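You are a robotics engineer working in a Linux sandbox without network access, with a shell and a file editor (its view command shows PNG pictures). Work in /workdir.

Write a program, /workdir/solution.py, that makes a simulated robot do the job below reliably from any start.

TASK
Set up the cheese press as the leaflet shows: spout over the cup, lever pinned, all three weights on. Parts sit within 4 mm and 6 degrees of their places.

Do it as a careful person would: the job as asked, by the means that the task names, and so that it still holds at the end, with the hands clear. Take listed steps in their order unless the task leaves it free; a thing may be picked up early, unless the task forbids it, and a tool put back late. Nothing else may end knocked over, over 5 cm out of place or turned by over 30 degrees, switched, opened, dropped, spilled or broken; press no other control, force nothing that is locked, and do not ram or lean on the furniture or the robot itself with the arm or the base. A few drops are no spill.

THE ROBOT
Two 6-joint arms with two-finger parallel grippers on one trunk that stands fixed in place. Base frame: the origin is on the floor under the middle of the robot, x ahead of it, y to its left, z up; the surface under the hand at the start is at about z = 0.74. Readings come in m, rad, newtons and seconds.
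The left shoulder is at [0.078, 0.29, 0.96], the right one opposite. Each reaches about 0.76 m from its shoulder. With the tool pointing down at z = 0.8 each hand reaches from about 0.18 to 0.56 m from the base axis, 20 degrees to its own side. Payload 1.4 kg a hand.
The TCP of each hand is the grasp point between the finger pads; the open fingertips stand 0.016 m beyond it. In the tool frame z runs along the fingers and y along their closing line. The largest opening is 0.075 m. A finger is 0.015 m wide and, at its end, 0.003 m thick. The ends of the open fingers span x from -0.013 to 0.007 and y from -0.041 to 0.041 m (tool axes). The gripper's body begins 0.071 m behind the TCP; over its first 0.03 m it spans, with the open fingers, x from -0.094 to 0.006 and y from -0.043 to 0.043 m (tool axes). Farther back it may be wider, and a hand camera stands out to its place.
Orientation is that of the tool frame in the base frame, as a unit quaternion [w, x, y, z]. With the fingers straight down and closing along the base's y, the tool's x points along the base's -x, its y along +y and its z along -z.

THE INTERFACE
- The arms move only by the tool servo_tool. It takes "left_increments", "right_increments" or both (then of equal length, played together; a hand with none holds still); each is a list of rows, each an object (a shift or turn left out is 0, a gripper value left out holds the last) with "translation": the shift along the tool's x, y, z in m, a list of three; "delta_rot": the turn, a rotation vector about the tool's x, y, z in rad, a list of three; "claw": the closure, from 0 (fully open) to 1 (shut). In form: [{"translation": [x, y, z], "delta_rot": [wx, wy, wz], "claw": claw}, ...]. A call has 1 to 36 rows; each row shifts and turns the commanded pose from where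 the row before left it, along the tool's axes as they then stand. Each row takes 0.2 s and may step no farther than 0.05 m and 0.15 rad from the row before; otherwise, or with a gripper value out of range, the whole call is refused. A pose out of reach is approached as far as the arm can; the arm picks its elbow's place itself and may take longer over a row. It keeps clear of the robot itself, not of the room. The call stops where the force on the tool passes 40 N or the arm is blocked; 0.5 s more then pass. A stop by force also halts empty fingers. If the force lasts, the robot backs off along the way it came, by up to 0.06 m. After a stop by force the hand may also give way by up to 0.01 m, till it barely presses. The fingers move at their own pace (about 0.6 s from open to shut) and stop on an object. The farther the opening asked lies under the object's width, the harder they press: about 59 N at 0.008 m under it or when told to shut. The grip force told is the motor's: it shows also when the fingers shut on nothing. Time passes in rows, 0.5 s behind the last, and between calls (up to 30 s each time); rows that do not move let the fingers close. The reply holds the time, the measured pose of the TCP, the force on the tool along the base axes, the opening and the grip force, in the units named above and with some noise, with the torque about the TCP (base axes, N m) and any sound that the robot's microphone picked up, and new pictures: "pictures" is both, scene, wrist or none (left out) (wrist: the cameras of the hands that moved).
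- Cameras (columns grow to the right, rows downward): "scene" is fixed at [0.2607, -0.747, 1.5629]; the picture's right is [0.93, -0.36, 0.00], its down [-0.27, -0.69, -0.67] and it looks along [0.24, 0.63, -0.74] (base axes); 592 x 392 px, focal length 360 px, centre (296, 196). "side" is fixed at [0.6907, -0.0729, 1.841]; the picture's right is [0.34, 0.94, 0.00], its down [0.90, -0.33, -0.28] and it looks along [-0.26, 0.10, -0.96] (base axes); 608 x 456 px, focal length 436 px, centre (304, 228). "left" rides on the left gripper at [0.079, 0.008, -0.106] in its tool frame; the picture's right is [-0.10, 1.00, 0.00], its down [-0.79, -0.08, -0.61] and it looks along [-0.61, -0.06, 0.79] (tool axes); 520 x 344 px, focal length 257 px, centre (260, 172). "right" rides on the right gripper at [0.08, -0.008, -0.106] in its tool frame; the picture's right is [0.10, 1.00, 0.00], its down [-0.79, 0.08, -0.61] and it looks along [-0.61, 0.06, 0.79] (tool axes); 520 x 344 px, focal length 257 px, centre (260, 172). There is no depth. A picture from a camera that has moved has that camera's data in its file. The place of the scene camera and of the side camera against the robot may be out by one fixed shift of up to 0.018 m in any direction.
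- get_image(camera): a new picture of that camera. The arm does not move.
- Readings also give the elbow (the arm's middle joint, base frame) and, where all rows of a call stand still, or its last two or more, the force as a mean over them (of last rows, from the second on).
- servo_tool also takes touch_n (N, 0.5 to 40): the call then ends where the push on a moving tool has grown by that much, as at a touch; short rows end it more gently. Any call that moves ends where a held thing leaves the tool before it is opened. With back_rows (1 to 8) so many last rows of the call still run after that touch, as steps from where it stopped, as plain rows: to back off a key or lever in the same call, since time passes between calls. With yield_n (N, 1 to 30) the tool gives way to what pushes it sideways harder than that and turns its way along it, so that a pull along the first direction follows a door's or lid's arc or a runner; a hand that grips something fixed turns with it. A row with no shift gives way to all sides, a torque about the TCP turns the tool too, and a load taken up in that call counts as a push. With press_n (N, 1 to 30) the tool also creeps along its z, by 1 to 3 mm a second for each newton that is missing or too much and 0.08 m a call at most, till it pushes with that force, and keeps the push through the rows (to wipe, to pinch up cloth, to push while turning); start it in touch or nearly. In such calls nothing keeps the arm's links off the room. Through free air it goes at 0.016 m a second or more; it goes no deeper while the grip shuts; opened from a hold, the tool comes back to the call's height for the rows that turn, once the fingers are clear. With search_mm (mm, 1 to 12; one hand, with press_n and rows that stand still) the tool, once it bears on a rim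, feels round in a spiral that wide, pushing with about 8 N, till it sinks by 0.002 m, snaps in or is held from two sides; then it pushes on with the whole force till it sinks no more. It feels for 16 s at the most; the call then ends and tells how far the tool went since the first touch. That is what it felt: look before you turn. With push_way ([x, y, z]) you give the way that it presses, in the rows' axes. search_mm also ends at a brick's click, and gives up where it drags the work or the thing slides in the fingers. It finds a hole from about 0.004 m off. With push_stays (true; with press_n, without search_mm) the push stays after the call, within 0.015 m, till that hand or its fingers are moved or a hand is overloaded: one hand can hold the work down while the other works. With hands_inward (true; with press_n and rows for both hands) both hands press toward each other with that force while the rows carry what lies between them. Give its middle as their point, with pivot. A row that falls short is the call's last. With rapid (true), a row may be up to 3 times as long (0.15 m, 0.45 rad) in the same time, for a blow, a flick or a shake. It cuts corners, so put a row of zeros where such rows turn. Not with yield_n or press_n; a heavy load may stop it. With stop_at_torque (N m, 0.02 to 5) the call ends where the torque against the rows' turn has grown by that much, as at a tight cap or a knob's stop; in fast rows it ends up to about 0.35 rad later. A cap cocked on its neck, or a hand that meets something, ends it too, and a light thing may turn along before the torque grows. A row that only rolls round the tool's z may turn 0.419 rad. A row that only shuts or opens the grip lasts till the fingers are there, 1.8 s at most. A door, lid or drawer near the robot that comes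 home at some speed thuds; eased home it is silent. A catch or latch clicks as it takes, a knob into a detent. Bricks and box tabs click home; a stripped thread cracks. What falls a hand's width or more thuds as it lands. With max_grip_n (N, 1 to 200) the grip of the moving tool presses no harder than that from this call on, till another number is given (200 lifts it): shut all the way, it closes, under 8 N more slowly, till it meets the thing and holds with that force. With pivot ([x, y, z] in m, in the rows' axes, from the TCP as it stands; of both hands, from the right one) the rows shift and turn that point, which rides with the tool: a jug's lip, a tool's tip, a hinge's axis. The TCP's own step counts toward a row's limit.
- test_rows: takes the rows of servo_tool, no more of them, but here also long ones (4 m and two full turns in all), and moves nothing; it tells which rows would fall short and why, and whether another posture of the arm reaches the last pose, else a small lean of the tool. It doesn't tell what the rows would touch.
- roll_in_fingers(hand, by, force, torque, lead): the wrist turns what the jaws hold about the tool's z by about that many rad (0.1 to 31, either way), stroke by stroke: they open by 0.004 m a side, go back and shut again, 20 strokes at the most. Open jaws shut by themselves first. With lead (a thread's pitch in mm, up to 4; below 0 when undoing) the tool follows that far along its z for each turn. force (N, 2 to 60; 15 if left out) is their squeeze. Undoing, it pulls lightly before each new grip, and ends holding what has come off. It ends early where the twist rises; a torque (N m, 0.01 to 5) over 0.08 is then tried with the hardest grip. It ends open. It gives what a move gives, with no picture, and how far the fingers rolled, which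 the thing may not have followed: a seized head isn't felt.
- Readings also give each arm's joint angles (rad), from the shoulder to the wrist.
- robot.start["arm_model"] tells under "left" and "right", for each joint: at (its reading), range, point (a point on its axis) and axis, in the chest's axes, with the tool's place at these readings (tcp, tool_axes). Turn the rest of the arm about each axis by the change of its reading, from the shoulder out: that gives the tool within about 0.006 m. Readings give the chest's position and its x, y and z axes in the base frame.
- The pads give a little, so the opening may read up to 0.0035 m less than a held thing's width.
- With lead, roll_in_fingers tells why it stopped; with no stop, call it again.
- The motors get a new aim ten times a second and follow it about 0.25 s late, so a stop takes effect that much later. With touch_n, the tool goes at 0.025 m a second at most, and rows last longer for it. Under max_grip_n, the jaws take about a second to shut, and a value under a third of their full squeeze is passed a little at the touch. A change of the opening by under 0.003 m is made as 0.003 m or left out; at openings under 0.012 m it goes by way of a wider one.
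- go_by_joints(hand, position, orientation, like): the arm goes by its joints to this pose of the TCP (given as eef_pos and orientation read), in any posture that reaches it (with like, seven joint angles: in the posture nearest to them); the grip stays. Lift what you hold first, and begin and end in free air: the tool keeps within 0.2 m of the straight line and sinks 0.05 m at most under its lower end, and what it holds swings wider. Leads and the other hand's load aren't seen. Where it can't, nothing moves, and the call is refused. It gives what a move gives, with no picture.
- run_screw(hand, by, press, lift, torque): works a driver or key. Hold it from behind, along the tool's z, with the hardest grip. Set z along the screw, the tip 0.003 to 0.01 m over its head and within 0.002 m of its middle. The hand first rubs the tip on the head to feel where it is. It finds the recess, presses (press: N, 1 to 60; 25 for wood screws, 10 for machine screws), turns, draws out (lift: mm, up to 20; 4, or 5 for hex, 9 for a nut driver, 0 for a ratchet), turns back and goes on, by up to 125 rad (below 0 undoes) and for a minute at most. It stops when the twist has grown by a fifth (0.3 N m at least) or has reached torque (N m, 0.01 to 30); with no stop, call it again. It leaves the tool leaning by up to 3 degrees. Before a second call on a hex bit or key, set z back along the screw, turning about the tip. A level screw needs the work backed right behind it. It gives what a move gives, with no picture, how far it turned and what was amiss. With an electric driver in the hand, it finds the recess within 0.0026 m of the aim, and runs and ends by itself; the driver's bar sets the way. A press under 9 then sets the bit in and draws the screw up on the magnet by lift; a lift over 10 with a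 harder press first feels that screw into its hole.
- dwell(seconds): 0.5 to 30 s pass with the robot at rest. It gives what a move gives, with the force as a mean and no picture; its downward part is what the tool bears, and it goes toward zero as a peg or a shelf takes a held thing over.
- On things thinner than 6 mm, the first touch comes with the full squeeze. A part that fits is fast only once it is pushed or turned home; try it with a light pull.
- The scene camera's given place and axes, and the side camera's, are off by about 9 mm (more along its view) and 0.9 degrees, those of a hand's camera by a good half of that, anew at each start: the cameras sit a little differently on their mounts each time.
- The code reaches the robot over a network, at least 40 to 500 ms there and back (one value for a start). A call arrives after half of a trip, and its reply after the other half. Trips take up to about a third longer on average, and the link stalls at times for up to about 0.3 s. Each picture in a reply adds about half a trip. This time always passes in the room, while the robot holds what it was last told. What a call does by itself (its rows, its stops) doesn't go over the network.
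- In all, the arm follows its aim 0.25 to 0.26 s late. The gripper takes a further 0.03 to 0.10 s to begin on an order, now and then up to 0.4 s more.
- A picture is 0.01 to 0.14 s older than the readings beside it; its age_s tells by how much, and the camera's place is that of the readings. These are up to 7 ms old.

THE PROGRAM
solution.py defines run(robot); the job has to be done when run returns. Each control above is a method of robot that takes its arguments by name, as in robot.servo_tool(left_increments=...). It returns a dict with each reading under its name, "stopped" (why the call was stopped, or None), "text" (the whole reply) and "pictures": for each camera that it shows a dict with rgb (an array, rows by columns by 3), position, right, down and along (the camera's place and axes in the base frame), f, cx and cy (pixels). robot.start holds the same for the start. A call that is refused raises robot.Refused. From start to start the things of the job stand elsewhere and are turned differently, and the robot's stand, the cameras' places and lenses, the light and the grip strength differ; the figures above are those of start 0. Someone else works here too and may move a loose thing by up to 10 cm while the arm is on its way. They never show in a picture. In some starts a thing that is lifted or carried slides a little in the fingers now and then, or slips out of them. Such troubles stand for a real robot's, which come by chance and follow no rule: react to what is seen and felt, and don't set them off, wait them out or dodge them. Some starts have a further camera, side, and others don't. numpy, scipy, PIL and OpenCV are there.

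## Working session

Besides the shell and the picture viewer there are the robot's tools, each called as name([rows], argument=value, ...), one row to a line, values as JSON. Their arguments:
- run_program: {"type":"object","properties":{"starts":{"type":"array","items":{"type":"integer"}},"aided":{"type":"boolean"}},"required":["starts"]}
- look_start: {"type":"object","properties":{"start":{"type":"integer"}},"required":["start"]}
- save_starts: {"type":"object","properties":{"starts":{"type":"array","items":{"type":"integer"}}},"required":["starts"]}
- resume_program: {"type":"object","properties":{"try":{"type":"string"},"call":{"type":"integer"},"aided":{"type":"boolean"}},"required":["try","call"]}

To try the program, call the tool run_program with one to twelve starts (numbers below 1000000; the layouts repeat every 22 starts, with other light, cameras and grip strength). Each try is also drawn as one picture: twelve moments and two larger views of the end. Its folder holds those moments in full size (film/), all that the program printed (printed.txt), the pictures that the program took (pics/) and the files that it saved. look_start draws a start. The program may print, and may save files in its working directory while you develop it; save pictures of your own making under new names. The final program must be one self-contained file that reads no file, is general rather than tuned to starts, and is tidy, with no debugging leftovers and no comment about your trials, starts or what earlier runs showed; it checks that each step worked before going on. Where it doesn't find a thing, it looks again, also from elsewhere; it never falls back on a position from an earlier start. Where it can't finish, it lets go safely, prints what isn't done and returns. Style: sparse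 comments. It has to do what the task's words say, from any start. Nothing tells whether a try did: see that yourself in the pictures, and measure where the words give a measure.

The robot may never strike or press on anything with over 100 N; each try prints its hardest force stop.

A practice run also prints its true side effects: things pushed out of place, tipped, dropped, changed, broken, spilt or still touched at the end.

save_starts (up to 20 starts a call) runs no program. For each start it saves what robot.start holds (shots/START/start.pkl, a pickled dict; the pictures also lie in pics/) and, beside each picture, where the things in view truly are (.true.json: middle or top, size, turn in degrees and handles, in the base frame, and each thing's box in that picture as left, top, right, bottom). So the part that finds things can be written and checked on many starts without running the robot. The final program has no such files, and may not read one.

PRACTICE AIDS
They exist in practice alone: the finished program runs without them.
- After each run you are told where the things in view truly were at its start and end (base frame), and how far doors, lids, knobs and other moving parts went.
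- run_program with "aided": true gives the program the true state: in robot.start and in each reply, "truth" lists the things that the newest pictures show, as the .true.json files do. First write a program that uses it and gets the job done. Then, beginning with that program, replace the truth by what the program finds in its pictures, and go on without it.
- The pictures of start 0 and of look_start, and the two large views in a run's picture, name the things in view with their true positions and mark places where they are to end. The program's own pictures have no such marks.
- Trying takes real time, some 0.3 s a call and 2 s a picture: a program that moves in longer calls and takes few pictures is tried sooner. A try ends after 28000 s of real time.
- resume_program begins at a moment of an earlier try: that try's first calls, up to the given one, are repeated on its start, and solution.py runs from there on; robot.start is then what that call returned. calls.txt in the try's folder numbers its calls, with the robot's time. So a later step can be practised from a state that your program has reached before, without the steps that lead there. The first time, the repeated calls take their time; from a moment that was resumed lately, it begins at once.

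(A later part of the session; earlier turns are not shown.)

```bash
cd /workdir && cat src/h_plan.py
```

```text
# ------------------------------------------------------------ planning grips

X, Y, Z = np.eye(3)
STANDOFF, LIFT = 0.055, 0.045 * UP
DEEP, MIDDLE, TIP, EDGE = (-2, 0, 0), (-1, 0, 6), (1.5, 0, 9.5), (-3, 0, 11)

# point between the pads, closing line, width, spots on the pad that may meet the point, cost
PINCHES = {
    'cup': [((0, 0, 23), X, 52.7, [DEEP, MIDDLE], 0), ((0, 0, 10), X, 51.2, [MIDDLE], 2)],
    'pan': [((*(59.15 * way[:2]), 12.5), way, 3.5, [(-4, 0, 8), TIP], 0)
            for way in rot(2, np.arange(24) * 15 * DEG)[:, :3, 0]] + [((0, -80, 6.5), X, 20, [TIP], 3)],
    'mold': [((42.8, 0, z), X, 5, [(-4, 0, 8), TIP], cost) for z, cost in ((47, 0), (50, 0.2))]
    + [((40, 0, 29.4), Z, 58.8, [DEEP], 3)],
    'follower': [((0, 0, 23), X, 31.8, [MIDDLE, TIP], 0), ((30, 0, 5.9), Z, 11.8, [MIDDLE], 3)],
    'post': [((0, 0, z), way, width, [DEEP], cost) for z, cost in ((55, 0.2), (78, 0), (100, 0.1))
             for way, width in ((X, 34), (Y, 46))] + [
        ((0, 0, z), way, width, [DEEP], cost) for z, cost in ((134, 0.6), (165, 1.5)) for way, width in ((X, 22), (Y, 34))],
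    'bar': [((x, 0, 11), Y, 52, [MIDDLE, TIP], x / 90) for x in (0, 25, 55)]
    + [((45, y, 9), Z, 18, [MIDDLE], 0) for y in (-13, 13)] + [((110, 0, 11), X, 16.2, [TIP], 2)],
    'plunger': [((0, 0, z), way, width, [DEEP], cost) for z, cost in ((56, 0), (62, 0.1), (68, 0.4))
                for way, width in ((X, 22), (Y, 34))]
    + [((0, 0, 25), way, 20, [DEEP, MIDDLE], 1) for way in (X, Y)],
    'lever': [((x, 0, z), Y, 14, spots, abs(x) / 90 + cost) for x in (-90, -45, 0, 45, 90)
              for z, spots, cost in ((11, [MIDDLE, TIP], 0), (15, [TIP], 0.8))]
    + [((x, 0, 10), Z, 20, [MIDDLE, TIP], abs(x) / 200) for x in (-101, -11, 85)],
    'pin': [((0, -23, 0), X, 20, [MIDDLE, TIP], 0), ((0, -23, 1.5), X, 20, [TIP], 0.2), ((0, 12, 0), X, 7.8, [TIP], 2.5)],
    'spindle': [((0, 0, z), X, 8.6, [DEEP, MIDDLE, TIP], cost) for z, cost in ((38, 0.1), (50, 0), (68, 0.5))]
    + [((0, 0, 8), X, 7.6, [MIDDLE, TIP], 2), ((0, 0, 20.5), X, 40, [MIDDLE], 2.5), ((17, 0, 20.5), Z, 3, [TIP], 4)],
    'weight': [((0, 0, z), X, 52, [MIDDLE, TIP], cost) for z, cost in ((8, 0), (10.5, 0.2), (12.5, 1.2))]
    + [((17, 0, 7.5), Z, 15, [MIDDLE], 1)],
}
Grips = namedtuple('Grips', 'poses widths costs')
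SKEWABLE = {'post': 2, 'plunger': 2, 'lever': 0}  # the axis about which closing fingers may turn it square
Berth = namedtuple('Berth', 'cost grip width opening way held')
Move = namedtuple('Move', 'cost arm first kind at berth second', defaults=(None,))


def some(rows, index):
    return type(rows)(*(column[index] for column in rows))


def grips_for(thing):
    return pinches(thing, thing.awkward)


@functools.lru_cache(None)
def pinches(thing, finely):
    """Poses of the tool, in a thing's frame, in which the fingers fit round it."""
    rows, angles = [], np.arange(0, 360, 5 if finely else 15) * DEG
    for point, way, width, spots, cost in PINCHES[thing.kind]:
        across = unit(np.cross(way, Z)) if abs(way[2]) < 0.5 else X
        at = pose(np.array(point) * MM, np.c_[across, way, np.cross(across, way)])
        for (rank, spot), flip, angle in itertools.product(enumerate(spots + [EDGE] * finely), (0, math.pi), angles):
            tool = at @ rot(1, angle) @ rot(2, flip) @ inv(shift(*spot))
            rows.append((tool, width * MM, cost + 0.15 * rank + 2 * (spot is EDGE)))
    grips = Grips(*map(np.array, zip(*rows)))
    shut, parted = (gaps_to(thing.shape, EYE, hand_beads(grips.poses, grips.widths + more), HAND[:, 3])
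                    for more in (0, 14 * MM))
    grips = grips._replace(costs=grips.costs + np.maximum(-shut / MM - 0.5, 0) * 0.3)
    grips = some(grips, (shut > -2.5 * MM) & (parted > MM))
    twins = cdist((thing.turns[len(thing.turns) // 2] @ grips.poses).reshape(-1, 16), grips.poses.reshape(-1, 16))
    return some(grips, ~np.tril(twins < 1e-6, -1).any(1))


def strain(arm, Q):
    """A cost for postures near a joint's limit or full stretch, and for those in which the readings are far out."""
    room, cost = slack(Q), np.full(Q.shape[:-1], np.inf)
    ok = room > 0.05
    q = Q[ok]
    true, read = arm.frames(q)[6], chain(arm.side, q)[6]
    elbow = np.minimum(q[:, 2], joints_for(arm.side, true)[:, 2] + 0.18)
    excess = [1 - room[ok] / 0.35, (0.75 - elbow) / 0.18, (norm((true - read)[:, :3, 3], axis=1) - arm.leeway) / 0.008]
    cost[ok] = 2 * (np.maximum(excess, 0) ** 2).sum(0) + 0.03 * ((q[:, 4] - HALF) ** 2 + q[:, 5] ** 2)
    return cost


def crowding(gaps, least=2.5 * MM):
    cost = 2 * np.maximum(1 - gaps / (13 * MM), 0) ** 2 + 2 * np.maximum(least - gaps, 0) / MM
    return np.where(gaps > least - 3 * MM, cost, np.inf)


def berths(arm, thing, T, grips, carry, askew=False, room=None):
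    """For each grip, the best way to take or leave a thing at the pose T, from which it moves by carry."""
    room, count = room or Room(arm, [thing], arm.world.other(arm).home), len(grips.costs)
    angles = np.array((0, -14, 14, -27, 27) if askew and thing.kind in SKEWABLE else (0,)) * DEG
    centre = pose(thing.shape.middle)
    skews = centre @ rot(SKEWABLE.get(thing.kind, 2), np.repeat(angles, len(thing.turns))) @ inv(centre)
    held = np.tile(thing.turns, (len(angles), 1, 1))[:, None] @ grips.poses
    G, extra = skews[:, None] @ held, 9 * np.repeat(angles, len(thing.turns)) ** 2 + 0.5 * (turn_of(skews) > 0.1)
    Q = arm.solve(pose(np.outer((0, 0.3, 0.65, 1), carry))[:, None, None] @ T @ G)
    toil = strain(arm, Q).max(0) + extra[:, None]
    cost, ok = toil.copy(), np.isfinite(toil)
    cost[ok] += crowding(room.clearance(Q[0][ok], np.broadcast_to(grips.widths, ok.shape)[ok] + 12 * MM))
    turn = np.argsort(cost, axis=0)[:3 if count > 5 else 8]
    turn, index = (a[np.isfinite(cost[turn, np.arange(count)])] for a in np.broadcast_arrays(turn, np.arange(count)))
    best = Berth(np.full(count, np.inf), grips.poses.copy(), grips.widths, np.zeros(count), np.zeros((count, 3)),
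                 grips.poses.copy())
    if not len(index):
        return best
    G, held, Q, widths = G[turn, index], held[turn, index], Q[:, turn, index], grips.widths[index]
    cost = toil[turn, index] + 0.5 * crowding(room.clearance(Q, widths).min(0))
    for way, more in itertools.product((-G[:, :3, 2], np.tile(T[2, :3], (len(G), 1))), (32 * MM, 15 * MM)):
        path, opening = pose(np.multiply.outer((0, 0.22, 0.5, 1), way) * STANDOFF) @ G, np.minimum(widths + more, WIDEST)
        own = gaps_to(thing.shape, EYE, hand_beads(path, opening), HAND[:, 3]).min(0)
        Q = arm.solve(T @ path)
        Q[:, (own < -2 * MM) | np.isinf(cost)] = np.nan
        total = (cost + 0.4 * crowding(own, MM) + crowding(room.clearance(Q, opening).min(0))
                 + 0.5 * strain(arm, Q).max(0) + 0.2 * (more < 0.02))
        for i in np.flatnonzero(np.isfinite(total)):
            if total[i] < best.cost[index[i]]:
                for column, values in zip(best, (total, G, widths, opening, way, held)):
                    column[index[i]] = values[i]
    return best


def cheapest(grips, costs, most):
    """The best grips, each with its whole cost, and their numbers."""
    index = np.argsort(grips.costs + costs)[:most]
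    index = index[np.isfinite(costs[index])]
    return some(grips._replace(costs=grips.costs + costs), index), index


def relays(thing, givers, takers, up=None):
    """Ways to put a thing down on the table, so that it can be taken again in a better grip; up is in its own axes."""
    rests, world, turns = resting_poses(thing.shape), thing.world, thing.turns
    rests = rests[apply(rests, thing.shape.probes)[..., 2].max(1) < 0.2]
    rest = rests[np.argmax(rests[:, 2, :3] @ (up if up is not None else X if thing.kind == 'spindle' else Z))]
    ahead, wide, pitch, margin = (0.64, 0.52, 10, 0.012) if thing.awkward else (0.56, 0.44, 20, 0.02)
    x, y, yaw = grid(np.arange(0.26, ahead, 0.04), np.arange(-wide, wide + 0.01, 0.04),
                     np.arange(0, 360, pitch if len(turns) < 24 or abs(rest[2, 2]) < 0.9 else 360) * DEG).T
    spots = pose(np.c_[x, y, 0 * x + TABLE]) @ rot(2, yaw) @ rest
    spots[:, :2, 3] -= apply(spots, thing.shape.centre[None])[:, 0, :2] - np.c_[x, y]
    P = apply(spots, thing.shape.skin[:40])
    gaps = clearances(thing, P)
    across, behind = apply(inv(world.base.pose), spots[:, :3, 3]).T[:2]
    off_the_press = (behind < -0.1) | (np.abs(across - 0.05) > 0.26)
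    index = np.flatnonzero((gaps > margin) & (world.top.beyond(P).max(1) < -0.02) & off_the_press)
    index = world.random.permutation(index)[:500]
    spots, total, sides = spots[index], 0.5 * np.maximum(1 - gaps[index] / FAR, 0), []
    for farther in () if takers else (0.05, 0.1, 0.15):
        total += 1 - clearances(thing, P[index] + farther * X) / FAR
    parties = [(givers, shift(z=3)), (takers, EYE)][:1 + bool(takers)]
    for options, above_rest in parties:
        sides.append([])
        for arm, grips in options.items():
            hand = hand_beads(above_rest @ rest @ turns[:, None] @ grips.poses, grips.widths)
            above = (hand[..., 2] - HAND[:, 3]).min(-1) > 0
            index = np.flatnonzero(above.any(0))[:10]
            if len(index):
                turn, k = np.nonzero(above[:, index])
                cost = strain(arm, arm.solve(spots[:, None] @ turns[turn] @ grips.poses[index[k]])) + grips.costs[index[k]]
                sides[-1].append((arm, index, cost.min(1)))
        total = total + np.min([cost for _, _, cost in sides[-1]] + [np.full(len(spots), np.inf)], axis=0)
    for _ in range(7):
        if not np.isfinite(total).any():
            return
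        i, found = total.argmin(), []
        total += 1.0 * (norm(spots[:, :3, 3] - spots[i, :3, 3], axis=1) < 0.07)
        for (options, above_rest), side in zip(parties, sides):
            arm, index, _ = min(side, key=lambda option: option[2][i])
            grips = some(options[arm], index)
            fits = berths(arm, thing, above_rest @ spots[i], grips, 0.04 * UP)
            k = np.argmin(grips.costs + fits.cost)
            found.append((grips.costs[k] + fits.cost[k], arm, index[k], some(fits, k)))
        yield Move(sum(option[0] for option in found), found[0][1], found[0][2], 'relay', spots[i], found[0][3])


def handovers(thing, giver, gives, takes):
    """Ways to pass a thing to the other hand; the berths are those of the giver and of the taker."""
    world, turns = thing.world, thing.turns[::1 + len(thing.turns) // 12]
    taker, random, few = world.other(giver), world.random, np.r_[0:2 * len(FINGER_BEADS):2, -len(HAND_BEADS):0]
    G = (turns[:, None] @ takes.poses).reshape(-1, 4, 4)
    widths, costs = np.tile(takes.widths, len(turns)), np.tile(takes.costs, len(turns))
    opening, steps = np.minimum(widths + 30 * MM, WIDEST), pose(np.outer((0, -0.5, -1), Z) * STANDOFF)[:, None]
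    given = np.minimum(gives.widths + 24 * MM, WIDEST)
    path = hand_beads(G @ steps, opening)
    costs = costs + crowding(gaps_to(thing.shape, EYE, path, HAND[:, 3]).min(0), MM) / 3
    hands = [hand_beads(T @ steps[:, 0], width)[:, few].reshape(-1, 3) for T, width in zip(gives.poses, given)]
    gaps = np.array([gaps_between(path[:, :, few], HAND[few, 3], hand, np.tile(HAND[few, 3], 3)).min(0) for hand in hands])
    pairs = crowding(gaps / 1.7 - 6 * MM) + gives.costs[:, None] + costs
    i, j = np.unravel_index(np.argsort(pairs, axis=None)[:60], pairs.shape)
    n = 2500
    tools = pose(random.uniform((0.3, -0.15, 0.86), (0.55, 0.15, 1.1), (n, 3))) @ heading(
        *random.uniform((-40, 10, -115), (90, 105, 115), (n, 3)).T * np.c_[[taker.side, 1, 1]])
    tools = tools[slack(taker.solve(tools)) > 0.25][:900]
    at = tools[:, None] @ inv(G[j])
    total = pairs[i, j] + strain(taker, taker.solve(tools))[:, None] + strain(giver, giver.solve(at @ gives.poses[i]))
    total += (1 - at[..., 2, 2]) * (1 if thing.kind == 'mold' else 0.15)
    total += (4 * (tools[:, 2, 3] - 0.95) + (world.top.beyond(tools[:, :3, 3]) > -0.08))[:, None]
    rooms = [Room(arm, [thing], world.other(arm).home) for arm in (giver, taker)]
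    for a, b in zip(*np.unravel_index(np.argsort(total + 0.3 * random.random(total.shape), axis=None)[:60], total.shape)):
        T, first, second = at[a, b], gives.poses[i[b]], G[j[b]]
        Q = [arm.solve(T @ grip @ steps[:, 0]) for arm, grip in ((giver, first), (taker, second))]
        if np.isinf(total[a, b]) or slack(np.array(Q)).min() <= 0.05:
            continue
        P = body_beads(giver.frames(Q[0]), given[i[b]]), body_beads(taker.frames(Q[1]), opening[j[b]])
        gaps = [room.clearance(q, WIDEST).min() for room, q in zip(rooms, Q)]
        gaps += [rooms[0].gaps(apply(T, thing.shape.probes), 0)]
        gaps += [gaps_to(thing.shape, T, p[:, :LINKS], RADII[:LINKS]).min() for p in P]
        gaps += [gaps_between(p[:, :LINKS], GIRTH[:LINKS], o[0], GIRTH).min() + 0.012 for p, o in (P, P[::-1])]
        yield Move(total[a, b] + crowding(min(gaps) / 2.7, 6 * MM), giver, i[b], 'handover', T,
                   Berth(0, first, gives.widths[i[b]], given[i[b]], -first[:3, 2], first),
                   Berth(0, second, widths[j[b]], opening[j[b]], -second[:3, 2], second))


def pickups(arm, thing, lift, room=None):
    """The grips in which an arm has a thing or can take it, and their berths."""
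    if thing.holder:
        own = Grips(inv(thing.local)[None], np.array([arm.width]), np.zeros(1))
        return own, Berth(np.zeros(1), own.poses, own.widths, own.widths, Z[None], own.poses)
    return grips_for(thing), berths(arm, thing, thing.pose, grips_for(thing), lift, True, room)


def effort(thing, without=(), imagined=()):
    """What it would cost to pick a thing up without some things in its way, and with some other shapes."""
    costs = []
    for arm in thing.world.arms:
        room = Room(arm, [thing, *without], thing.world.other(arm).home)
        room.shapes += imagined
        grips, first = pickups(arm, thing, LIFT, room)
        costs.append((grips.costs + first.cost).min())
    return min(costs)


def strokes_for(thing):
    """Straight pushes that bring a thing on toward a handy place, the best first."""
    shifts = grid(np.arange(-30, 31), np.arange(-30, 31), (0,)) / 100
    at = thing.middle + shifts
    gaps = clearances(thing, apply(thing.pose, thing.shape.probes[::3]) + shifts[:, None])
    gaps = np.minimum(gaps, -0.05 - thing.world.top.beyond(at)).reshape(61, 61)
    crowd = np.clip(1 - gaps / 0.025, 0, 5) ** 2
    far = np.min([norm((at - arm.foot[:3, 3])[:, :2], axis=1) for arm in thing.world.arms], 0).clip(0.55)
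    rest, toll = (far + np.maximum(0.32 - at[:, 0], 0)).reshape(61, 61) + 0.1 * crowd, 0.001 + 0.004 * crowd
    for n in range(80):
        rest = np.minimum(rest, cv2.erode(rest, cv2.getStructuringElement(n % 2, (3, 3))) + toll)
    angles, lengths = grid(np.arange(0, 360, 5) * DEG, (0.04, 0.08, 0.13, 0.19)).T
    strokes = rot(2, angles)[:, :3, 0] * lengths[:, None]
    i, j, _ = np.round(30 + 100 * np.multiply.outer(np.linspace(0.1, 1, 12), strokes)).astype(int).transpose(2, 0, 1)
    gain = rest[30, 30] - rest[i[-1], j[-1]] - 70 * lengths * toll[i, j].mean(0)
    gain[gaps[i, j].min(0) < min(0.004, gaps[30, 30] - 2 * MM)] = 0
    return strokes[np.argsort(-gain)[:(gain > 0).sum()]]


def sweep(thing, lever):
    """A pose of the lever, and a stroke with which its end pushes a thing near its foot; None if there is none."""
    P, centre = apply(thing.pose, thing.shape.probes), apply(thing.pose, thing.shape.centre)
    tall, probes, grips, options = P[:, 2].max() > TABLE + 0.04, lever.shape.probes, grips_for(lever), []
    flank = grid((-90, 90), (8, 18, 28) + (40, 55) * (not tall), (0,))
    butt = grid((-22, 0, 22) + (158, 180, 202) * (not tall), (48, 60, 72), (-90, 90))
    yaw, slope, roll = np.r_[flank, butt].T * DEG
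    attitudes = rot(2, yaw) @ rot(1, slope) @ rot(0, roll) @ shift(z=-10)
    for stroke in strokes_for(thing)[:30:2]:
        way = unit(stroke)
        for T in np.r_[attitudes, attitudes @ END_FOR_END]:
            T = rot(2, math.atan2(way[1], way[0])) @ T
            L = apply(T, probes)
            floor = L[:, 2].min()
            T = pose(np.r_[(centre - L[L[:, 2] < floor + 9 * MM].mean(0))[:2], TABLE + MM - floor]) @ T
            backs = pose(-np.outer(np.arange(0.01, 0.12, 0.003), way)) @ T
            T = backs[np.argmax(gaps_to(thing.shape, thing.pose, apply(backs, probes), 0) > 0.01)]
            path = apply(pose(np.outer(np.linspace(0, 1, 8), stroke + 0.01 * way)) @ T, probes)
            if min(gaps_to(t.shape, t.pose, path, 0).min() for t in thing.world.known() if t not in (thing, lever)) > 8 * MM:
                toil = min((berths(arm, lever, T, grips, stroke).cost + grips.costs).min() for arm in thing.world.arms)
                if lever.holder:
                    toil = min(toil + 5, berths(lever.holder, lever, T, pickups(lever.holder, lever, LIFT)[0], stroke).cost[0])
                options += [(toil - 20 * norm(stroke), T, stroke)] * int(np.isfinite(toil))
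        if len(options) > 12 or any(option[0] < 0 for option in options):
            break
    return min(options, key=lambda option: option[0])[1:] if options else None


def plan(thing, goal, carry, lift, fitters, dislike, askew):
    """The best next move toward the goal, or None; its field 'first' is the berth at which to take the thing.

    Without fitters, the thing is only to be laid aside."""
    holder, moves, givers, firsts = thing.holder, [], {}, {}
    finals = {arm: berths(arm, thing, goal, grips_for(thing), carry, askew) for arm in fitters}
    for arm in [holder] if holder else thing.world.arms:
        own, first = pickups(arm, thing, lift)
        first.cost[:] += dislike(thing.pose @ first.grip)
        givers[arm], numbers = cheapest(own, first.cost, 24)
        firsts[arm] = some(first, numbers)
        if arm in fitters:
            final = berths(arm, thing, goal, own, carry, askew) if holder else finals[arm]
            cost = own.costs + first.cost + final.cost
            k = cost.argmin()
            moves.append(Move(cost[k], arm, some(first, k), 'fit', goal, some(final, k)))
    if all(move.cost > (6 if holder else 3.5) for move in moves):
        takers = {arm: cheapest(grips_for(thing), finals[arm].cost, 30)[0] for arm in fitters}
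        more = [move._replace(cost=move.cost + 2) for move in relays(thing, givers, takers)]
        for arm in givers:
            takes = takers.get(thing.world.other(arm))
            if takes and len(takes.costs) and len(givers[arm].costs):
                more += [move._replace(cost=move.cost + 3.5) for move in handovers(thing, arm, givers[arm], takes)]
        if thing.awkward and not any(np.isfinite(move.cost) for move in moves + more):
            more = list(relays(thing, givers, {}, thing.pose[2, :3]))
        moves += [move._replace(first=some(firsts[move.arm], move.first)) for move in more]
    return min((move for move in moves if np.isfinite(move.cost)), key=lambda move: move.cost, default=None)
```

```bash
cd /workdir && sed -n 1,360p src/j_job.py
```

```text
# ------------------------------------------------------------------ the job

class Step:
    """Where a part belongs on its support, how deep it goes in and with how much play; in mm and degrees."""

    def __init__(self, name, support, at, depth, play, marks=((0, 0, 0),), way=-Z, lean=0, watched=False, squeeze=200):
        self.name, self.support, self.at, self.way = name, support, shift(*at), way
        self.depth, self.play, self.marks = depth * MM, play * MM, np.array(marks) * MM
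        self.lean, self.watched, self.squeeze = lean * DEG, watched, squeeze


STEPS = [
    Step('cup', 'base', (0, -113, 5.5), 4.2, 2.0, squeeze=14),
    Step('pan', 'base', (0, 0, 48), 7, 1.3),
    Step('mold', 'pan', (0, 0, 4.5), 4.5, 1.3),
    Step('follower', 'mold', (0, 0, 37.3), 21.5, 2),
    Step('post', 'base', (90, 0, 26), 22, 1.5, [(0, -17, 0), (0, 17, 0)], lean=6.5, watched=True),
    Step('bar', 'base', (0, 0, 140), 68, 1.5, [(-90, 0, 0), (90, 0, 0)], watched=True),
    Step('plunger', 'bar', (0, 0, -16.5), 34.5, 1.5, [(-10, 0, 0), (10, 0, 0)], lean=6.5),
    Step('lever', 'base', (56, 0, 177), 31, 1.5, [(-146, 0, 0), (34, 0, 0)], watched=True),
    Step('pin', 'base', (-90, -8, 187), 42, 1.2, [(0, 33, 0), (0, 13, 0)], Y, watched=True),
    Step('spindle', 'lever', (145, 0, 1), 19, 1.2, lean=9, watched=True),
    *[Step(f'weight {n + 1}', 'spindle', (0, 0, 22 + 15 * n), 58 - 15 * n, 1.8) for n in range(3)]]
HOVER = 0.022
LEVER = Step('lever', 'base', (56, 0, 177), 0, 0, [(-146, 0, 10)])


class Fit:
    """A held part on its way into its place."""

    stride, nudging = 11 * MM, 2.5

    def __init__(self, job, thing, step, berth):
        self.job, self.thing, self.step, self.berth = job, thing, step, berth
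        self.arm, self.other = thing.holder, job.world.other(thing.holder)
        self.support, self.watched = job.world.things[step.support], False
        self.turn = thing.turns[turn_of(inv(berth.grip @ thing.local) @ thing.turns).argmin()]
        self.axes = job.seat(step)[:3, :3]
        self.way = self.axes @ step.way

    def target(self, gap, offset=EYE):
        return self.job.seat(self.step, gap) @ offset @ self.turn @ inv(self.thing.local)

    @property
    def marks(self):
        return apply(self.thing.local @ inv(self.turn), self.step.marks)

    @property
    def miss(self):
        return (apply(inv(self.job.seat(self.step)) @ self.arm.tool, self.marks) - self.step.marks).mean(0)

    @property
    def gap(self):
        return -self.miss @ self.step.way

    @property
    def seated(self):
        """Whether the part is all the way down, and in its place rather than beside it."""
        return self.gap < 3 * MM and norm(np.cross(self.miss, self.step.way)) < 6 * MM

    def line_up(self, gap, within, most, offset=EYE):
        weights = np.eye(3) - 0.75 * bool(gap) * np.outer(self.way, self.way)
        self.job.bring(self.arm, self.target(gap, offset), within, self.marks, most, weights)

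    def move(self, gap, offset=EYE, push=0.0, sideways=np.zeros(3)):
        return {self.arm: (self.target(gap, offset), push * self.way + self.axes @ sideways, self.marks.mean(0))}

    def observe(self):
        """Looks at the part and its support; tells whether the part was seen."""
        lever = self.job.world.things['lever']
        self.support.unsettle((0.15, 0.15, 0.05), (0.02, 0.02, 0.05))
        if self.thing.kind in ('spindle', 'weight'):
            lever.loosen(spread(0.1, (0.3, 0.3, 0.05)), lever.pose @ shift(-100, 0, 10))
        wanted = [self.support] + [self.other.held] * bool(self.other.held)
        seen = self.job.watch_load(self.arm, *wanted, free=self.gap > self.step.depth)
        seen = self.watched and self.thing in self.job.look(self.other, self.thing, *wanted) or seen
        if not self.job.world.base.known:
            raise Trouble('the base has moved')
        return seen

    def tip_in(self):
        """Leans the part so that a corner dips into the hole, and slides it against the far walls."""
        depth, arm = self.step.depth, self.arm
        sides = unit(grid((-1, 1), (-1, 1), (0,)))
        leans = nudge(np.c_[0 * sides, np.cross(Z, sides) * self.step.lean])
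        Q = arm.solve(self.target(depth, leans))
        k = np.argmin(np.minimum(strain(arm, Q) + crowding(Room(arm).clearance(Q)), 50) + arm.world.random.random(4))
        start = pose(-sides[k] * (1.8 * MM + 0.1 * np.abs(self.step.marks).max())) @ leans[k]
        self.line_up(depth + 6 * MM, MM, 4, start)
        self.job.shove([self.move(depth - 4 * MM, start), self.move(depth - 2 * MM, start, 2)])
        self.job.shove([self.move(depth - 2 * MM, leans[k], 2, 4 * sides[k]),
                        self.move(depth - 5 * MM, between(EYE, leans[k], 2)[0], 3)])
        return self.gap < depth - 3 * MM

    def sway(self, gap, push, side):
        """A move that swings the part's tip to one side, about the mouth of the hole."""
        step = self.step
        mouth = pose(step.marks.mean(0) - step.way * max(step.depth - gap, 0))
        swing = nudge(np.r_[0, 0, 0, np.cross(step.way, side) * 1.5 * DEG])
        return self.move(gap, mouth @ swing @ inv(mouth), push, self.nudging * side)

    def press(self, push, wiggle=False):
        gap, across = self.gap - np.sign(push) * 2 * MM, np.cross(self.step.way, X)
        angles = self.arm.world.random.uniform(0, 7) + 1.05 * np.arange(8 * wiggle)
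        moves = [self.sway(gap, push, math.cos(a) * across + math.sin(a) * X) for a in angles]
        self.job.shove(moves + [self.sway(gap, push, 0 * X)], 0.006)
        self.job.shove([self.sway(self.gap - np.sign(push) * MM, 0, 0 * X)], 0.006)

    def slide(self, goal, patience=4):
        """Moves the part in or out, pressing and wiggling where it sticks; tells whether it got to that gap."""
        sign, stalls = np.sign(self.gap - goal), 0
        for _ in range(24):
            before, lead = self.gap, self.arm.lead
            left = sign * (before - goal)
            if left < 2.5 * MM or stalls > patience:
                break
            if stalls:
                self.press(sign * max(stalls, 2), stalls > 1)
                stalls = 0 if sign * (before - self.gap) > 1.5 * MM else stalls + 1
            else:
                stride = min(self.stride, max(6 * MM, left - 3 * MM), left + 2 * MM)
                self.job.glide(self.arm, self.target(before - sign * stride), 0.5, 4 * MM)
                if sign * (before - self.gap) < 0.4 * stride:
                    self.arm.lead, stalls = lead, 1
        return left < 2.5 * MM

    def sink(self):
        home = self.slide(0)
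        if home:
            self.press(1.5)
        return home

    def prepare(self, again):
        if self.step.watched or again:
            mouth = self.job.seat(self.step, self.step.depth) @ self.turn
            self.watched |= self.job.spot(self.other, self.thing, self.step, mouth)

    def enter(self):
        step = self.step
        self.line_up(step.depth + 9 * MM, 2 * MM, 2)
        if not self.observe():
            self.job.unsure = True
            raise Trouble('it is not seen in the hand')
        if self.thing.reversed:
            raise Trouble('it is the wrong way round')
        lead = self.arm.lead
        if not step.lean:
            self.line_up(step.depth + 4 * MM, 0.5 * step.play, 5)
        if not step.lean or self.tip_in():
            self.sink()
        for last in (False, True):
            self.arm.lead = lead
            self.job.glide(self.arm, self.arm.tool, 0)
            self.observe()
            if last or not 3 * MM < self.gap < step.depth - 3 * MM or not self.sink():
                return self.seated

    def withdraw(self):
        """Draws the part out again, or leaves it where it is stuck."""
        with suppress(Trouble):
            if self.slide(self.step.depth + 6 * MM):
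                self.job.glide(self.arm, self.target(self.step.depth + HOVER), 0.3, 0.008)
        if self.gap < self.step.depth - 3 * MM:
            self.job.set_free(self.arm, self.berth, self.job.world.base)
            raise Trouble('it is stuck')

    def run(self):
        job = self.job
        job.travel(self.arm, self.arm.solve(self.target(self.step.depth + HOVER)))
        seen = self.observe()
        if not seen:
            job.check_load(self.arm)
        for attempt in range(4):
            try:
                self.prepare(attempt or not seen)
                if self.enter():
                    break
            except Trouble:
                if self.arm.emptied or self.gap > self.step.depth + 3 * MM:
                    raise
                if self.seated:
                    break
                self.withdraw()
                raise
            self.withdraw()
        else:
            raise Trouble('it does not go in')
        job.set_free(self.arm, self.berth, self.support)
        seen = [self.thing in job.look(arm, self.thing, self.support) for arm in (self.arm, self.other)[:1 + self.watched]]
        if not (any(seen) and job.in_place(self.thing, self.step)):
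            self.thing.unsettle(1.5, 2)
            self.thing.known = bool(job.look_over([self.thing], self.support, 2))


class PinFit(Fit):
    """Once the pin is in the front prong, the other hand holds the lever level until the pin has passed through it."""

    stride, nudging, misses = 8 * MM, 1.5, 0

    def target(self, gap, offset=EYE):
        """After a miss, the tip is aimed a little beside the reckoned place of the hole."""
        beside = rot(1, 2.1 * self.misses)[:3, 0] * 1.2 * MM * bool(self.misses)
        return super().target(gap, pose(beside) @ offset)

    def observe(self):
        self.job.cradle()
        return super().observe()

    def take_lever(self):
        job, lever = self.job, self.job.world.things['lever']
        room = Room(self.other, [lever], self.arm.solve(self.target(0)))
        fits = berths(self.other, lever, lever.pose, grips_for(lever), 0.01 * UP, room=room)
        cost = fits.cost + 6 * np.abs(fits.grip[:, 0, 3] + 0.1) + job.dislike(lever.pose @ fits.grip)
        if np.isinf(cost.min()):
            raise Trouble('the lever cannot be held')
        job.take(self.other, lever, some(fits, cost.argmin()), 200)
        self.lever = Fit(job, lever, LEVER, self.other.berth)

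    def lever_offset(self, right, up):
        """Moves the lever's hole by some millimetres; the lever rocks on the plunger."""
        return shift(right - 56) @ rot(1, up / 90) @ shift(56)

    def sway(self, gap, push, side):
        move = super().sway(gap, push, side)
        if self.other.held:
            move.update(self.lever.move(0, self.tap @ self.lever_offset(2 * side[0], 2 * side[2]), 0, -1.2 * side))
        return move

    def dip(self):
        """Sets the tip into the front prong, and looks whether it went in rather than pushed the press along."""
        if self.slide(33.5 * MM):
            self.support.unsettle((1, 1, 0), (0, 0, 0.4))
            self.observe()
        missed = self.gap > 37.5 * MM
        self.misses += missed
        return not missed

    def thread(self):
        """Tries the lever at its reckoned place and round it, until the pin passes."""
        self.take_lever()
        for n, tap in enumerate(((0, 0), (0, 0), (0, -2), (0, 2), (2, 0), (-2, 0))):
            self.tap = self.lever_offset(*tap)
            for _ in range(1 if n else 2):
                self.observe()
                self.lever.line_up(0, 0.6 * MM, 4, self.tap)
            if self.slide(19 * MM, 3) or self.gap < 24 * MM:
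                break
            self.slide(34 * MM, 3)
        self.job.set_free(self.other, self.other.berth, self.job.world.base)
        self.lever.thing.fitted = True
        self.prepare(True)
        self.observe()
        return self.gap < 28 * MM

    def sink(self):
        return (self.gap < 28 * MM or self.dip() and self.thread()) and super().sink()


class Job(Pilot):
    unsure, shunned, reason = False, (), 'it would not stay'

    def seat(self, step, gap=0.0):
        T = self.world.things[step.support].pose @ pose(-gap * step.way) @ step.at
        if step.support in ('pan', 'mold'):
            T = pose(np.r_[self.world.base.pose[:2, 3] - T[:2, 3], 0] / 2) @ T
        return T

    def misfit(self, thing, step):
        """How far a part is from its place, by what angle it leans and by what angle it is turned."""
        off = inv(self.seat(step)) @ thing.pose
        axis = 1 if thing.kind == 'pin' else 2
        centre = np.zeros(3) if thing.kind == 'pan' else thing.shape.middle
        return (norm(apply(off, centre) - centre), math.acos(min(off[axis, axis], 1)),
                turn_of(off @ thing.turns).min() if len(thing.turns) < 3 else 0.0)

    def in_place(self, thing, step, within=3.5 * MM):
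        far, lean, turn = self.misfit(thing, step)
        return (thing.known and far < within + 4 * MM * (thing.kind == 'lever') and turn < 5 * DEG
                and lean < (3 if step.depth < 8 * MM else 5.5) * DEG)

    def cradle(self):
        """Takes in that the forks keep the lever in line."""
        self.world.assume(self.world.things['lever'], self.world.base, self.seat(LEVER), spread((50, 0.6, 50), (2, 20, 0.3)))

    def settle(self, thing, step):
        """Takes in that a part is in its place."""
        thing.fitted, seat = True, self.seat(step)
        thing.attach(self.world.things[step.support])
        if thing.kind == 'lever':
            self.cradle()
        elif thing.kind not in ('pin', 'spindle'):
            level = seat @ thing.turns[turn_of(inv(thing.pose) @ seat @ thing.turns).argmin()]
            self.world.assume(thing, thing.parent, level, spread((step.play / MM,) * 2 + (1,), (0.5, 0.5, 90)))

    def dislike(self, tools):
        """A cost for the poses near those at which a grip has just failed."""
        return sum(1.5 * ((turn_of(inv(T) @ tools) < 0.3) & (norm(T[:3, 3] - tools[:, :3, 3], axis=1) < 0.03))
                   for T in self.shunned)

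    def take(self, arm, thing, berth, squeeze):
        """Goes round a thing, watching it on the way, and grips it; a hand that holds it lets go."""
        def target(gap):
            return thing.pose @ pose(gap * berth.way) @ berth.grip

        planned, seen, giver = target(0), False, thing.holder
        self.shunned += planned,
        self.travel(arm, arm.solve(target(STANDOFF)), berth.opening)
        for gap, within in ((0.02, 3 * MM), (0, 1.3 * MM)):
            seen |= thing in self.look(arm, thing)
            off = twist_of(inv(planned) @ target(0))
            if not thing.known or norm(off[:3]) > 7 * MM or norm(off[3:]) > 9 * DEG:
                if gap == 0:
                    self.glide(arm, pose(planned[:3, :3] @ inv(berth.grip)[:3, :3] @ berth.way * STANDOFF) @ planned)
                self.shunned = ()
                raise Trouble('it has moved')
            if not seen:
                thing.known = bool(thing.holder) or thing.fitted
                raise Trouble('it is not to be seen')
            self.bring(arm, target(gap), within)
        self.grip(arm, 0, max_grip_n=squeeze)
        T = thing.pose
        if not -5.5 * MM < arm.width - berth.width < 4 * MM:
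            self.let_go(arm, berth, T)
            thing.unsettle(5, 5)
            raise Trouble('the grip is amiss')
        if giver:
            self.grip(giver, giver.berth.opening, max_grip_n=200)
            giver.held = None
        else:
            thing.origin = T
        self.hold(arm, thing, berth)
        self.shunned = ()
        if giver:
            self.let_go(giver, giver.berth, T)

    def hold(self, arm, thing, berth):
        """Takes in that the thing is now centred between this hand's fingers."""
        thing.attach(arm)
        thing.local = thing.local @ berth.grip @ inv(berth.held)
        thing.loosen(spread((1, 2.5, 1), (2.5, 2, 2.5)), arm.tool)
        A = adjoint(berth.held)
        slack_y = 1.5 if berth.width < 6 * MM else 0.4
        cov = A @ spread((8, slack_y, 8), (3 * slack_y, 20, 3 * slack_y)) @ A.T
        self.world.assume(thing, arm, arm.tool @ inv(berth.held), cov)
        arm.held, arm.gripped, arm.berth, thing.fitted = thing, arm.width, berth, False

    def let_go(self, arm, berth, T):
        """Opens the fingers and draws them back from a thing at the pose T."""
        for _ in range(2):
            with suppress(Trouble):
                self.grip(arm, berth.opening, max_grip_n=200)
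            if arm.width > berth.opening - 4 * MM:
                break
        self.glide(arm, pose(T[:3, :3] @ berth.way * STANDOFF) @ arm.tool)

    def watch_load(self, arm, *others, free=True):
        """Tells whether the held thing is seen; if it hangs free, it may have slipped far."""
        thing = arm.held
```

```bash
cd /workdir && sed -n 360,700p src/j_job.py
```

```text
        thing = arm.held
        if arm.emptied:
            raise Trouble('it has slipped out')
        seen = thing in self.look(arm, thing, self.world.base, *others)
        if free and seen and thing.kind in ('post', 'plunger', 'spindle'):
            follow_slide(self.views[-1], thing)
        return free and thing.share < GOOD_SHARE and regain(self.views[-1], thing) or seen

    def check_load(self, arm):
        """Makes sure how the held thing sits; if need be, the other hand comes to look."""
        thing, other = arm.held, self.world.other(arm)
        self.watch_load(arm)
        if thing.share < GOOD_SHARE and self.face(other, [thing]):
            self.look(other, thing)
            if thing.share < GOOD_SHARE:
                regain(self.views[-1], thing)
            self.park(other)

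    def spot(self, arm, thing, step, T):
        """Brings the free hand's camera to where it best sees the part meet its support."""
        world, worker = self.world, thing.holder
        support, marks = world.things[step.support], apply(T, step.marks)
        lateral, centre = np.eye(3) - 0.7 * np.outer(*[support.pose[:3, :3] @ step.way] * 2), marks.mean(0)
        shifts = np.concatenate([lateral @ np.c_[np.eye(3), -skew(mark - centre)] for mark in marks])

        def information(eye):
            doubt = 0
            for each, turn in ((thing, 15), (support, 0.3)):
                sight = eye.sight(each.shape, each.pose, eye.screens(each), 200)
                A = sight.rates(np.zeros(6))[2] @ adjoint(inv(each.pose) @ pose(centre))
                weight = 0.05 * sight.weight * np.exp(-(cdist(apply(each.pose, sight.rows[:, 0]), marks).min(1) / 0.055) ** 2)
                doubt = doubt + np.linalg.inv(A.T @ (A * weight[:, None]) + np.linalg.inv(spread(10, turn)))
            return np.linalg.inv(doubt)

        own = information(Eye(world, worker, worker.tool, worker.width)) + np.linalg.inv(spread(2, 2))
        seats = np.array([self.seat(step, gap) for gap in (0, step.depth / 2)])
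        path = worker.solve(seats @ inv(self.seat(step)) @ T @ inv(thing.local))
        path = path[slack(path) > 0]
        beads = body_beads(worker.frames(path), WIDEST).reshape(-1, 3)
        return self.view_from(
            arm, viewpoints(arm, marks, 0.15, 0.34),
            lambda eye, _: 1 / np.trace(shifts @ np.linalg.solve(own + information(eye), shifts.T)),
            (beads, np.tile(GIRTH, len(path))) if len(path) else None)

    def set_free(self, arm, berth, parent=None):
        thing, arm.held = arm.held, None
        T = arm.tool @ inv(berth.grip)
        with suppress(Trouble):
            self.glide(arm, arm.tool, 0)
        thing.attach(parent)
        thing.unsettle(1, 1.5)
        self.let_go(arm, berth, T)

    def put_down(self, arm, thing, T, berth):
        """Sets the held thing on the table at the pose T."""
        turn = berth.grip @ thing.local
        self.travel(arm, arm.solve(shift(z=35) @ T @ berth.grip))
        self.check_load(arm)
        with suppress(Trouble):
            self.bring(arm, shift(z=8) @ T @ turn @ inv(thing.local), 2 * MM)
            self.glide(arm, shift(z=-6) @ T @ turn @ inv(thing.local), 0, 4 * MM)
        self.set_free(arm, berth)
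        lay_down(thing, 3)
        if thing not in self.look(arm, thing):
            thing.known = False
            self.seek(thing, thing.middle)

    def hand_over(self, giver, thing, move, squeeze):
        self.travel(giver, giver.solve(move.at @ inv(thing.local)))
        self.check_load(giver)
        giver.berth = move.berth
        self.take(self.world.other(giver), thing, move.second, squeeze)

    def convey(self, thing, move, lift, squeeze):
        """Makes a planned move, unless only the last part of the way is left; tells whether it did."""
        arm = move.arm
        self.park(self.world.other(arm))
        if not thing.holder:
            self.take(arm, thing, move.first, squeeze)
            self.glide(arm, pose(lift) @ arm.tool, 0.5, 0.01)
            self.check_load(arm)
        elif move.kind == 'relay':
            self.put_down(arm, thing, move.at, move.berth)
            self.unsure = False
        elif move.kind == 'handover':
            self.hand_over(arm, thing, move, squeeze)
        else:
            return False
        return True

    def choose(self, thing, goal, carry, lift, fitters, askew=False):
        """Plans the next move, with more grips to choose from if the usual ones won't do."""
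        for thing.awkward in (False, True):
            move = plan(thing, goal, carry, lift, fitters, self.dislike, askew)
            if move and move.cost < 9:
                break
        return move

    def way_back(self, thing):
        """The next move that returns a held thing to where it was picked up."""
        move = self.choose(thing, shift(z=3) @ thing.origin, LIFT, LIFT, self.world.arms, True)
        return move._replace(kind='relay', at=thing.origin) if move and move.kind == 'fit' else move

    def advance(self, thing, step, aside):
        """Makes the next move that brings a part nearer to its place, or aside; tells whether it has been laid aside."""
        world, seat, holder = self.world, self.seat(step), thing.holder
        carry = -(seat[:3, :3] @ step.way) * (step.depth + HOVER)
        lodged = world.things[step.support].fitted or step.support == 'base'
        lift = carry if lodged and norm(thing.pose[:3, 3] - seat[:3, 3]) < step.depth + 0.01 else LIFT
        fitters = [] if aside or self.unsure else [world.left] if thing.kind == 'pin' else world.arms
        move = self.choose(thing, seat, carry, lift, fitters)
        if holder and not move:
            move = fitters and self.choose(thing, seat, carry, lift, []) or self.way_back(thing)
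        if not move:
            if holder or np.isfinite(effort(thing)) or not (self.make_room(thing) or self.rake(thing)):
                thing.known = bool(holder)
                raise Trouble('no way to grip it')
        elif not self.convey(thing, move, lift, step.squeeze):
            (PinFit if thing.kind == 'pin' else Fit)(self, thing, step, move.berth).run()
            if not self.in_place(thing, step):
                raise Trouble('it is not in its place')
        return aside and holder and not thing.holder

    def locate(self, *things):
        for thing in (self.world.base, *things):
            if not thing.known:
                self.seek(thing, thing.middle if thing.middle[2] > 0.7 else None)

    def look_in_place(self, thing, step):
        """Looks whether a lost part has come to sit in its place."""
        last, seat, support = thing.pose, self.seat(step), self.world.things[step.support]
        seat = seat @ thing.turns[turn_of(inv(last) @ seat @ thing.turns).argmin()]
        thing.reset(inv(support.pose) @ seat, about_middle(thing.shape, seat, spread(1, 1)), support)
        thing.known, there = True, False
        try:
            there = all(self.look_over([thing], support) and thing.share > GOOD_SHARE for _ in range(2))
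        finally:
            thing.known = there and self.in_place(thing, step)
            if not thing.known:
                thing.reset(last, spread(1, 1))

    def mount(self, step, aside=False):
        """Brings a part to its place, or out of the way, whatever happens to it meanwhile."""
        thing, troubles, self.shunned = self.world.things[step.name], 0, ()
        for _ in range(24):
            try:
                near = norm((thing.pose - self.seat(step))[:3, 3]) < step.depth + 0.05
                self.locate()
                if not (thing.known or aside) and (near or troubles > 1):
                    self.look_in_place(thing, step)
                self.locate(thing)
                if thing.reversed:
                    thing.reset(thing.local @ END_FOR_END, spread(1, 0.5), thing.parent)
                    thing.votes = 8.0
                if not aside and not thing.holder and self.in_place(thing, step):
                    self.settle(thing, step)
                    return True
                if self.advance(thing, step, aside):
                    return True
            except Trouble as trouble:
                self.recover(thing, trouble)
                troubles += 1
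                self.unsure |= troubles % 3 == 0 and bool(thing.holder)
            if troubles > (2 if aside and not thing.holder else 9):
                break
        return False

    def recover(self, thing, trouble):
        self.reason = trouble
        for arm in self.world.arms:
            held = arm.held
            if held and arm.emptied:
                held.attach(None)
                arm.held, held.known, self.unsure = None, False, False
            elif held and held is not thing:
                with suppress(Trouble):
                    self.set_free(arm, arm.berth, self.world.base)
                held.fitted = thing.kind == 'pin'

    def loose(self):
        pairs = [(step, self.world.things[step.name]) for step in STEPS]
        return [(step, thing) for step, thing in pairs if thing.known and not thing.fitted]

    def make_room(self, thing):
        """Lays aside the nearest loose part that hinders a grip on a thing; tells whether there was one."""
        others = [pair for pair in self.loose() if pair[1] is not thing]
        others.sort(key=lambda pair: norm(pair[1].middle - thing.middle))
        for n, (step, _) in enumerate(others[:5]):
            if np.isfinite(effort(thing, [other for _, other in others[:n + 1]])):
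                return np.isfinite(effort(others[n][1])) and self.mount(step, True)
        return False

    def push(self, thing, lever, T, stroke):
        """Brings the held lever to the pose T behind a thing and begins a stroke, with the other hand watching."""
        arm, other, before, way = lever.holder, self.world.other(lever.holder), thing.middle, unit(stroke)
        self.travel(arm, arm.solve(shift(z=25) @ T @ inv(lever.local)))
        self.watch_load(arm, thing)
        path = arm.solve(pose(np.array([0 * way, 0.06 * way])) @ T @ inv(lever.local))
        watched = self.face(other, [thing], (body_beads(arm.frames(path), WIDEST).reshape(-1, 3), np.tile(GIRTH, 2)))
        if watched:
            self.look(other, thing, lever)
        if not thing.known or norm(thing.middle - before) > 0.01:
            raise Trouble('it has moved')
        T = pose((thing.middle - before) * (1, 1, 0)) @ T @ inv(lever.local)
        tip = max(apply(lever.local, grid((-0.163, 0.163), (0,), (0.01,))), key=norm)
        self.bring(arm, shift(z=5) @ T, 2 * MM, tip[None])
        for length in (0.01, 0.03, 0.05):
            self.glide(arm, pose(length * way) @ T, 0.4, 3 * MM)
        self.glide(arm, pose(0.03 * way + 0.02 * UP) @ T, 0)
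        thing.local = pose(0.04 * way) @ thing.local
        thing.unsettle((5, 5, 0), (0, 0, 15))
        thing.known = watched and thing in self.look(other, thing) and thing.share > GOOD_SHARE

    def rake(self, thing):
        """Pushes a thing that no hand can grip to a handier place, with the end of the lever; tells whether it is there."""
        step, lever = next((pair for pair in self.loose() if pair[1].kind == 'lever'), (None, thing))
        for _ in range(30 * (lever is not thing)):
            try:
                self.locate(lever, thing)
                found = effort(thing, [other for _, other in self.loose()]) > 5 and sweep(thing, lever)
                move = found and self.choose(lever, *found, LIFT, self.world.arms)
                if not move:
                    break
                if not self.convey(lever, move, LIFT, step.squeeze):
                    self.push(thing, lever, *found)
            except Trouble as trouble:
                self.recover(lever, trouble)
        return lever is not thing and bool(lever.holder) and self.mount(step, True)

    def clear_the_way(self):
        """Lays aside the parts that the growing press would put out of reach."""
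        world, places, built, gone = self.world, {'base': self.world.base.pose}, [], []
        for step in STEPS:
            thing = world.things[step.name]
            if built and thing.known and not thing.fitted and effort(thing, gone, built) > min(effort(thing) + 3, 30):
                self.mount(step, True)
            places[step.name] = places[step.support] @ step.at
            built.append((thing.shape, places[step.name]))
            gone.append(thing)

    def unburden(self, thing):
        """Lays aside what lies on a part."""
        for step, other in self.loose():
            if thing.known and other is not thing:
                P = apply(pose(np.outer((0.3, 0.6, 1), LIFT)) @ thing.pose, thing.shape.probes)
                if gaps_to(other.shape, other.pose, P, 0).min() < 0:
                    self.mount(step, True)

    def look_over(self, things, beside, least=1):
        """Looks at some things from fresh places, until each was seen so many times; gives those that were seen."""
        counts = dict.fromkeys(things, 0)
        for arm in self.world.arms * 2:
            wanted = [thing for thing in things if counts[thing] < least and thing.known]
            if wanted:
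                self.park(self.world.other(arm))
                if self.face(arm, wanted):
                    for thing in set(self.look(arm, beside, *wanted)) & set(wanted):
                        counts[thing] += 1
        return [thing for thing in things if counts[thing] and thing.known]

    def mind_the_spout(self):
        """Turns the pan back, under whatever it bears, if it has been knocked round."""
        pan, step = self.world.things['pan'], STEPS[1]
        for _ in range(3):
            if not pan.fitted or self.misfit(pan, step)[2] < 4 * DEG:
                return
            move = self.choose(pan, self.seat(step), 0 * UP, 0 * UP, self.world.arms)
            with suppress(Trouble):
                if move and move.kind == 'fit':
                    self.park(self.world.other(move.arm))
                    self.take(move.arm, pan, move.first, 30)
                    for _ in range(2):
                        for T in between(pan.pose, self.seat(step), 1 + int(self.misfit(pan, step)[2] / 0.1)):
                            self.bring(move.arm, T @ inv(pan.local), 1.5 * MM, most=3)
                        self.watch_load(move.arm, free=False)
            if pan.holder:
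                self.set_free(move.arm, move.berth, self.world.base)
                pan.fitted = True
                self.look(move.arm, pan, self.world.base)

    def inspect(self):
        """Looks the press over; a part that is not in its place counts as loose again."""
        things = [self.world.things[step.name] for step in STEPS]
        for thing in things:
            thing.unsettle(0.3, 0.2)
        seen = self.look_over(things, self.world.base)
        self.mind_the_spout()
        for step, thing in zip(STEPS, things):
            thing.known = thing in seen
            thing.fitted = self.in_place(thing, step, 5 * MM)

    def assemble(self):
        things = [self.world.things[step.name] for step in STEPS]
        self.clear_the_way()
        for _ in range(3):
            for n, (step, thing) in enumerate(zip(STEPS, things)):
                if not thing.fitted:
                    if n and any(later.fitted for later in things[n:]):
                        raise Trouble(f'the {step.name} has shifted')
                    self.unburden(thing)
                    if not self.mount(step):
                        raise Trouble(f'{step.name}: {self.reason}')
                    self.mind_the_spout()
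            self.inspect()
            if all(thing.fitted for thing in things):
                return

    def finish(self):
        """Lays down whatever is still held and takes the hands away."""
        for step in STEPS:
            if self.world.things[step.name].holder:
                self.mount(step, True)
        for arm in self.world.arms * 2:
            with suppress(Trouble):
                if arm.held:
                    self.set_free(arm, arm.berth)
                self.park(arm)


def run(robot):
    job = Job(robot)
    try:
        job.survey()
        job.assemble()
    except Trouble as trouble:
        print('Stopped:', trouble)
    job.finish()
    missing = [step.name for step in STEPS if not job.world.things[step.name].fitted]
    print('Not done: ' + ', '.join(missing) if missing else 'The press is set up.')
```

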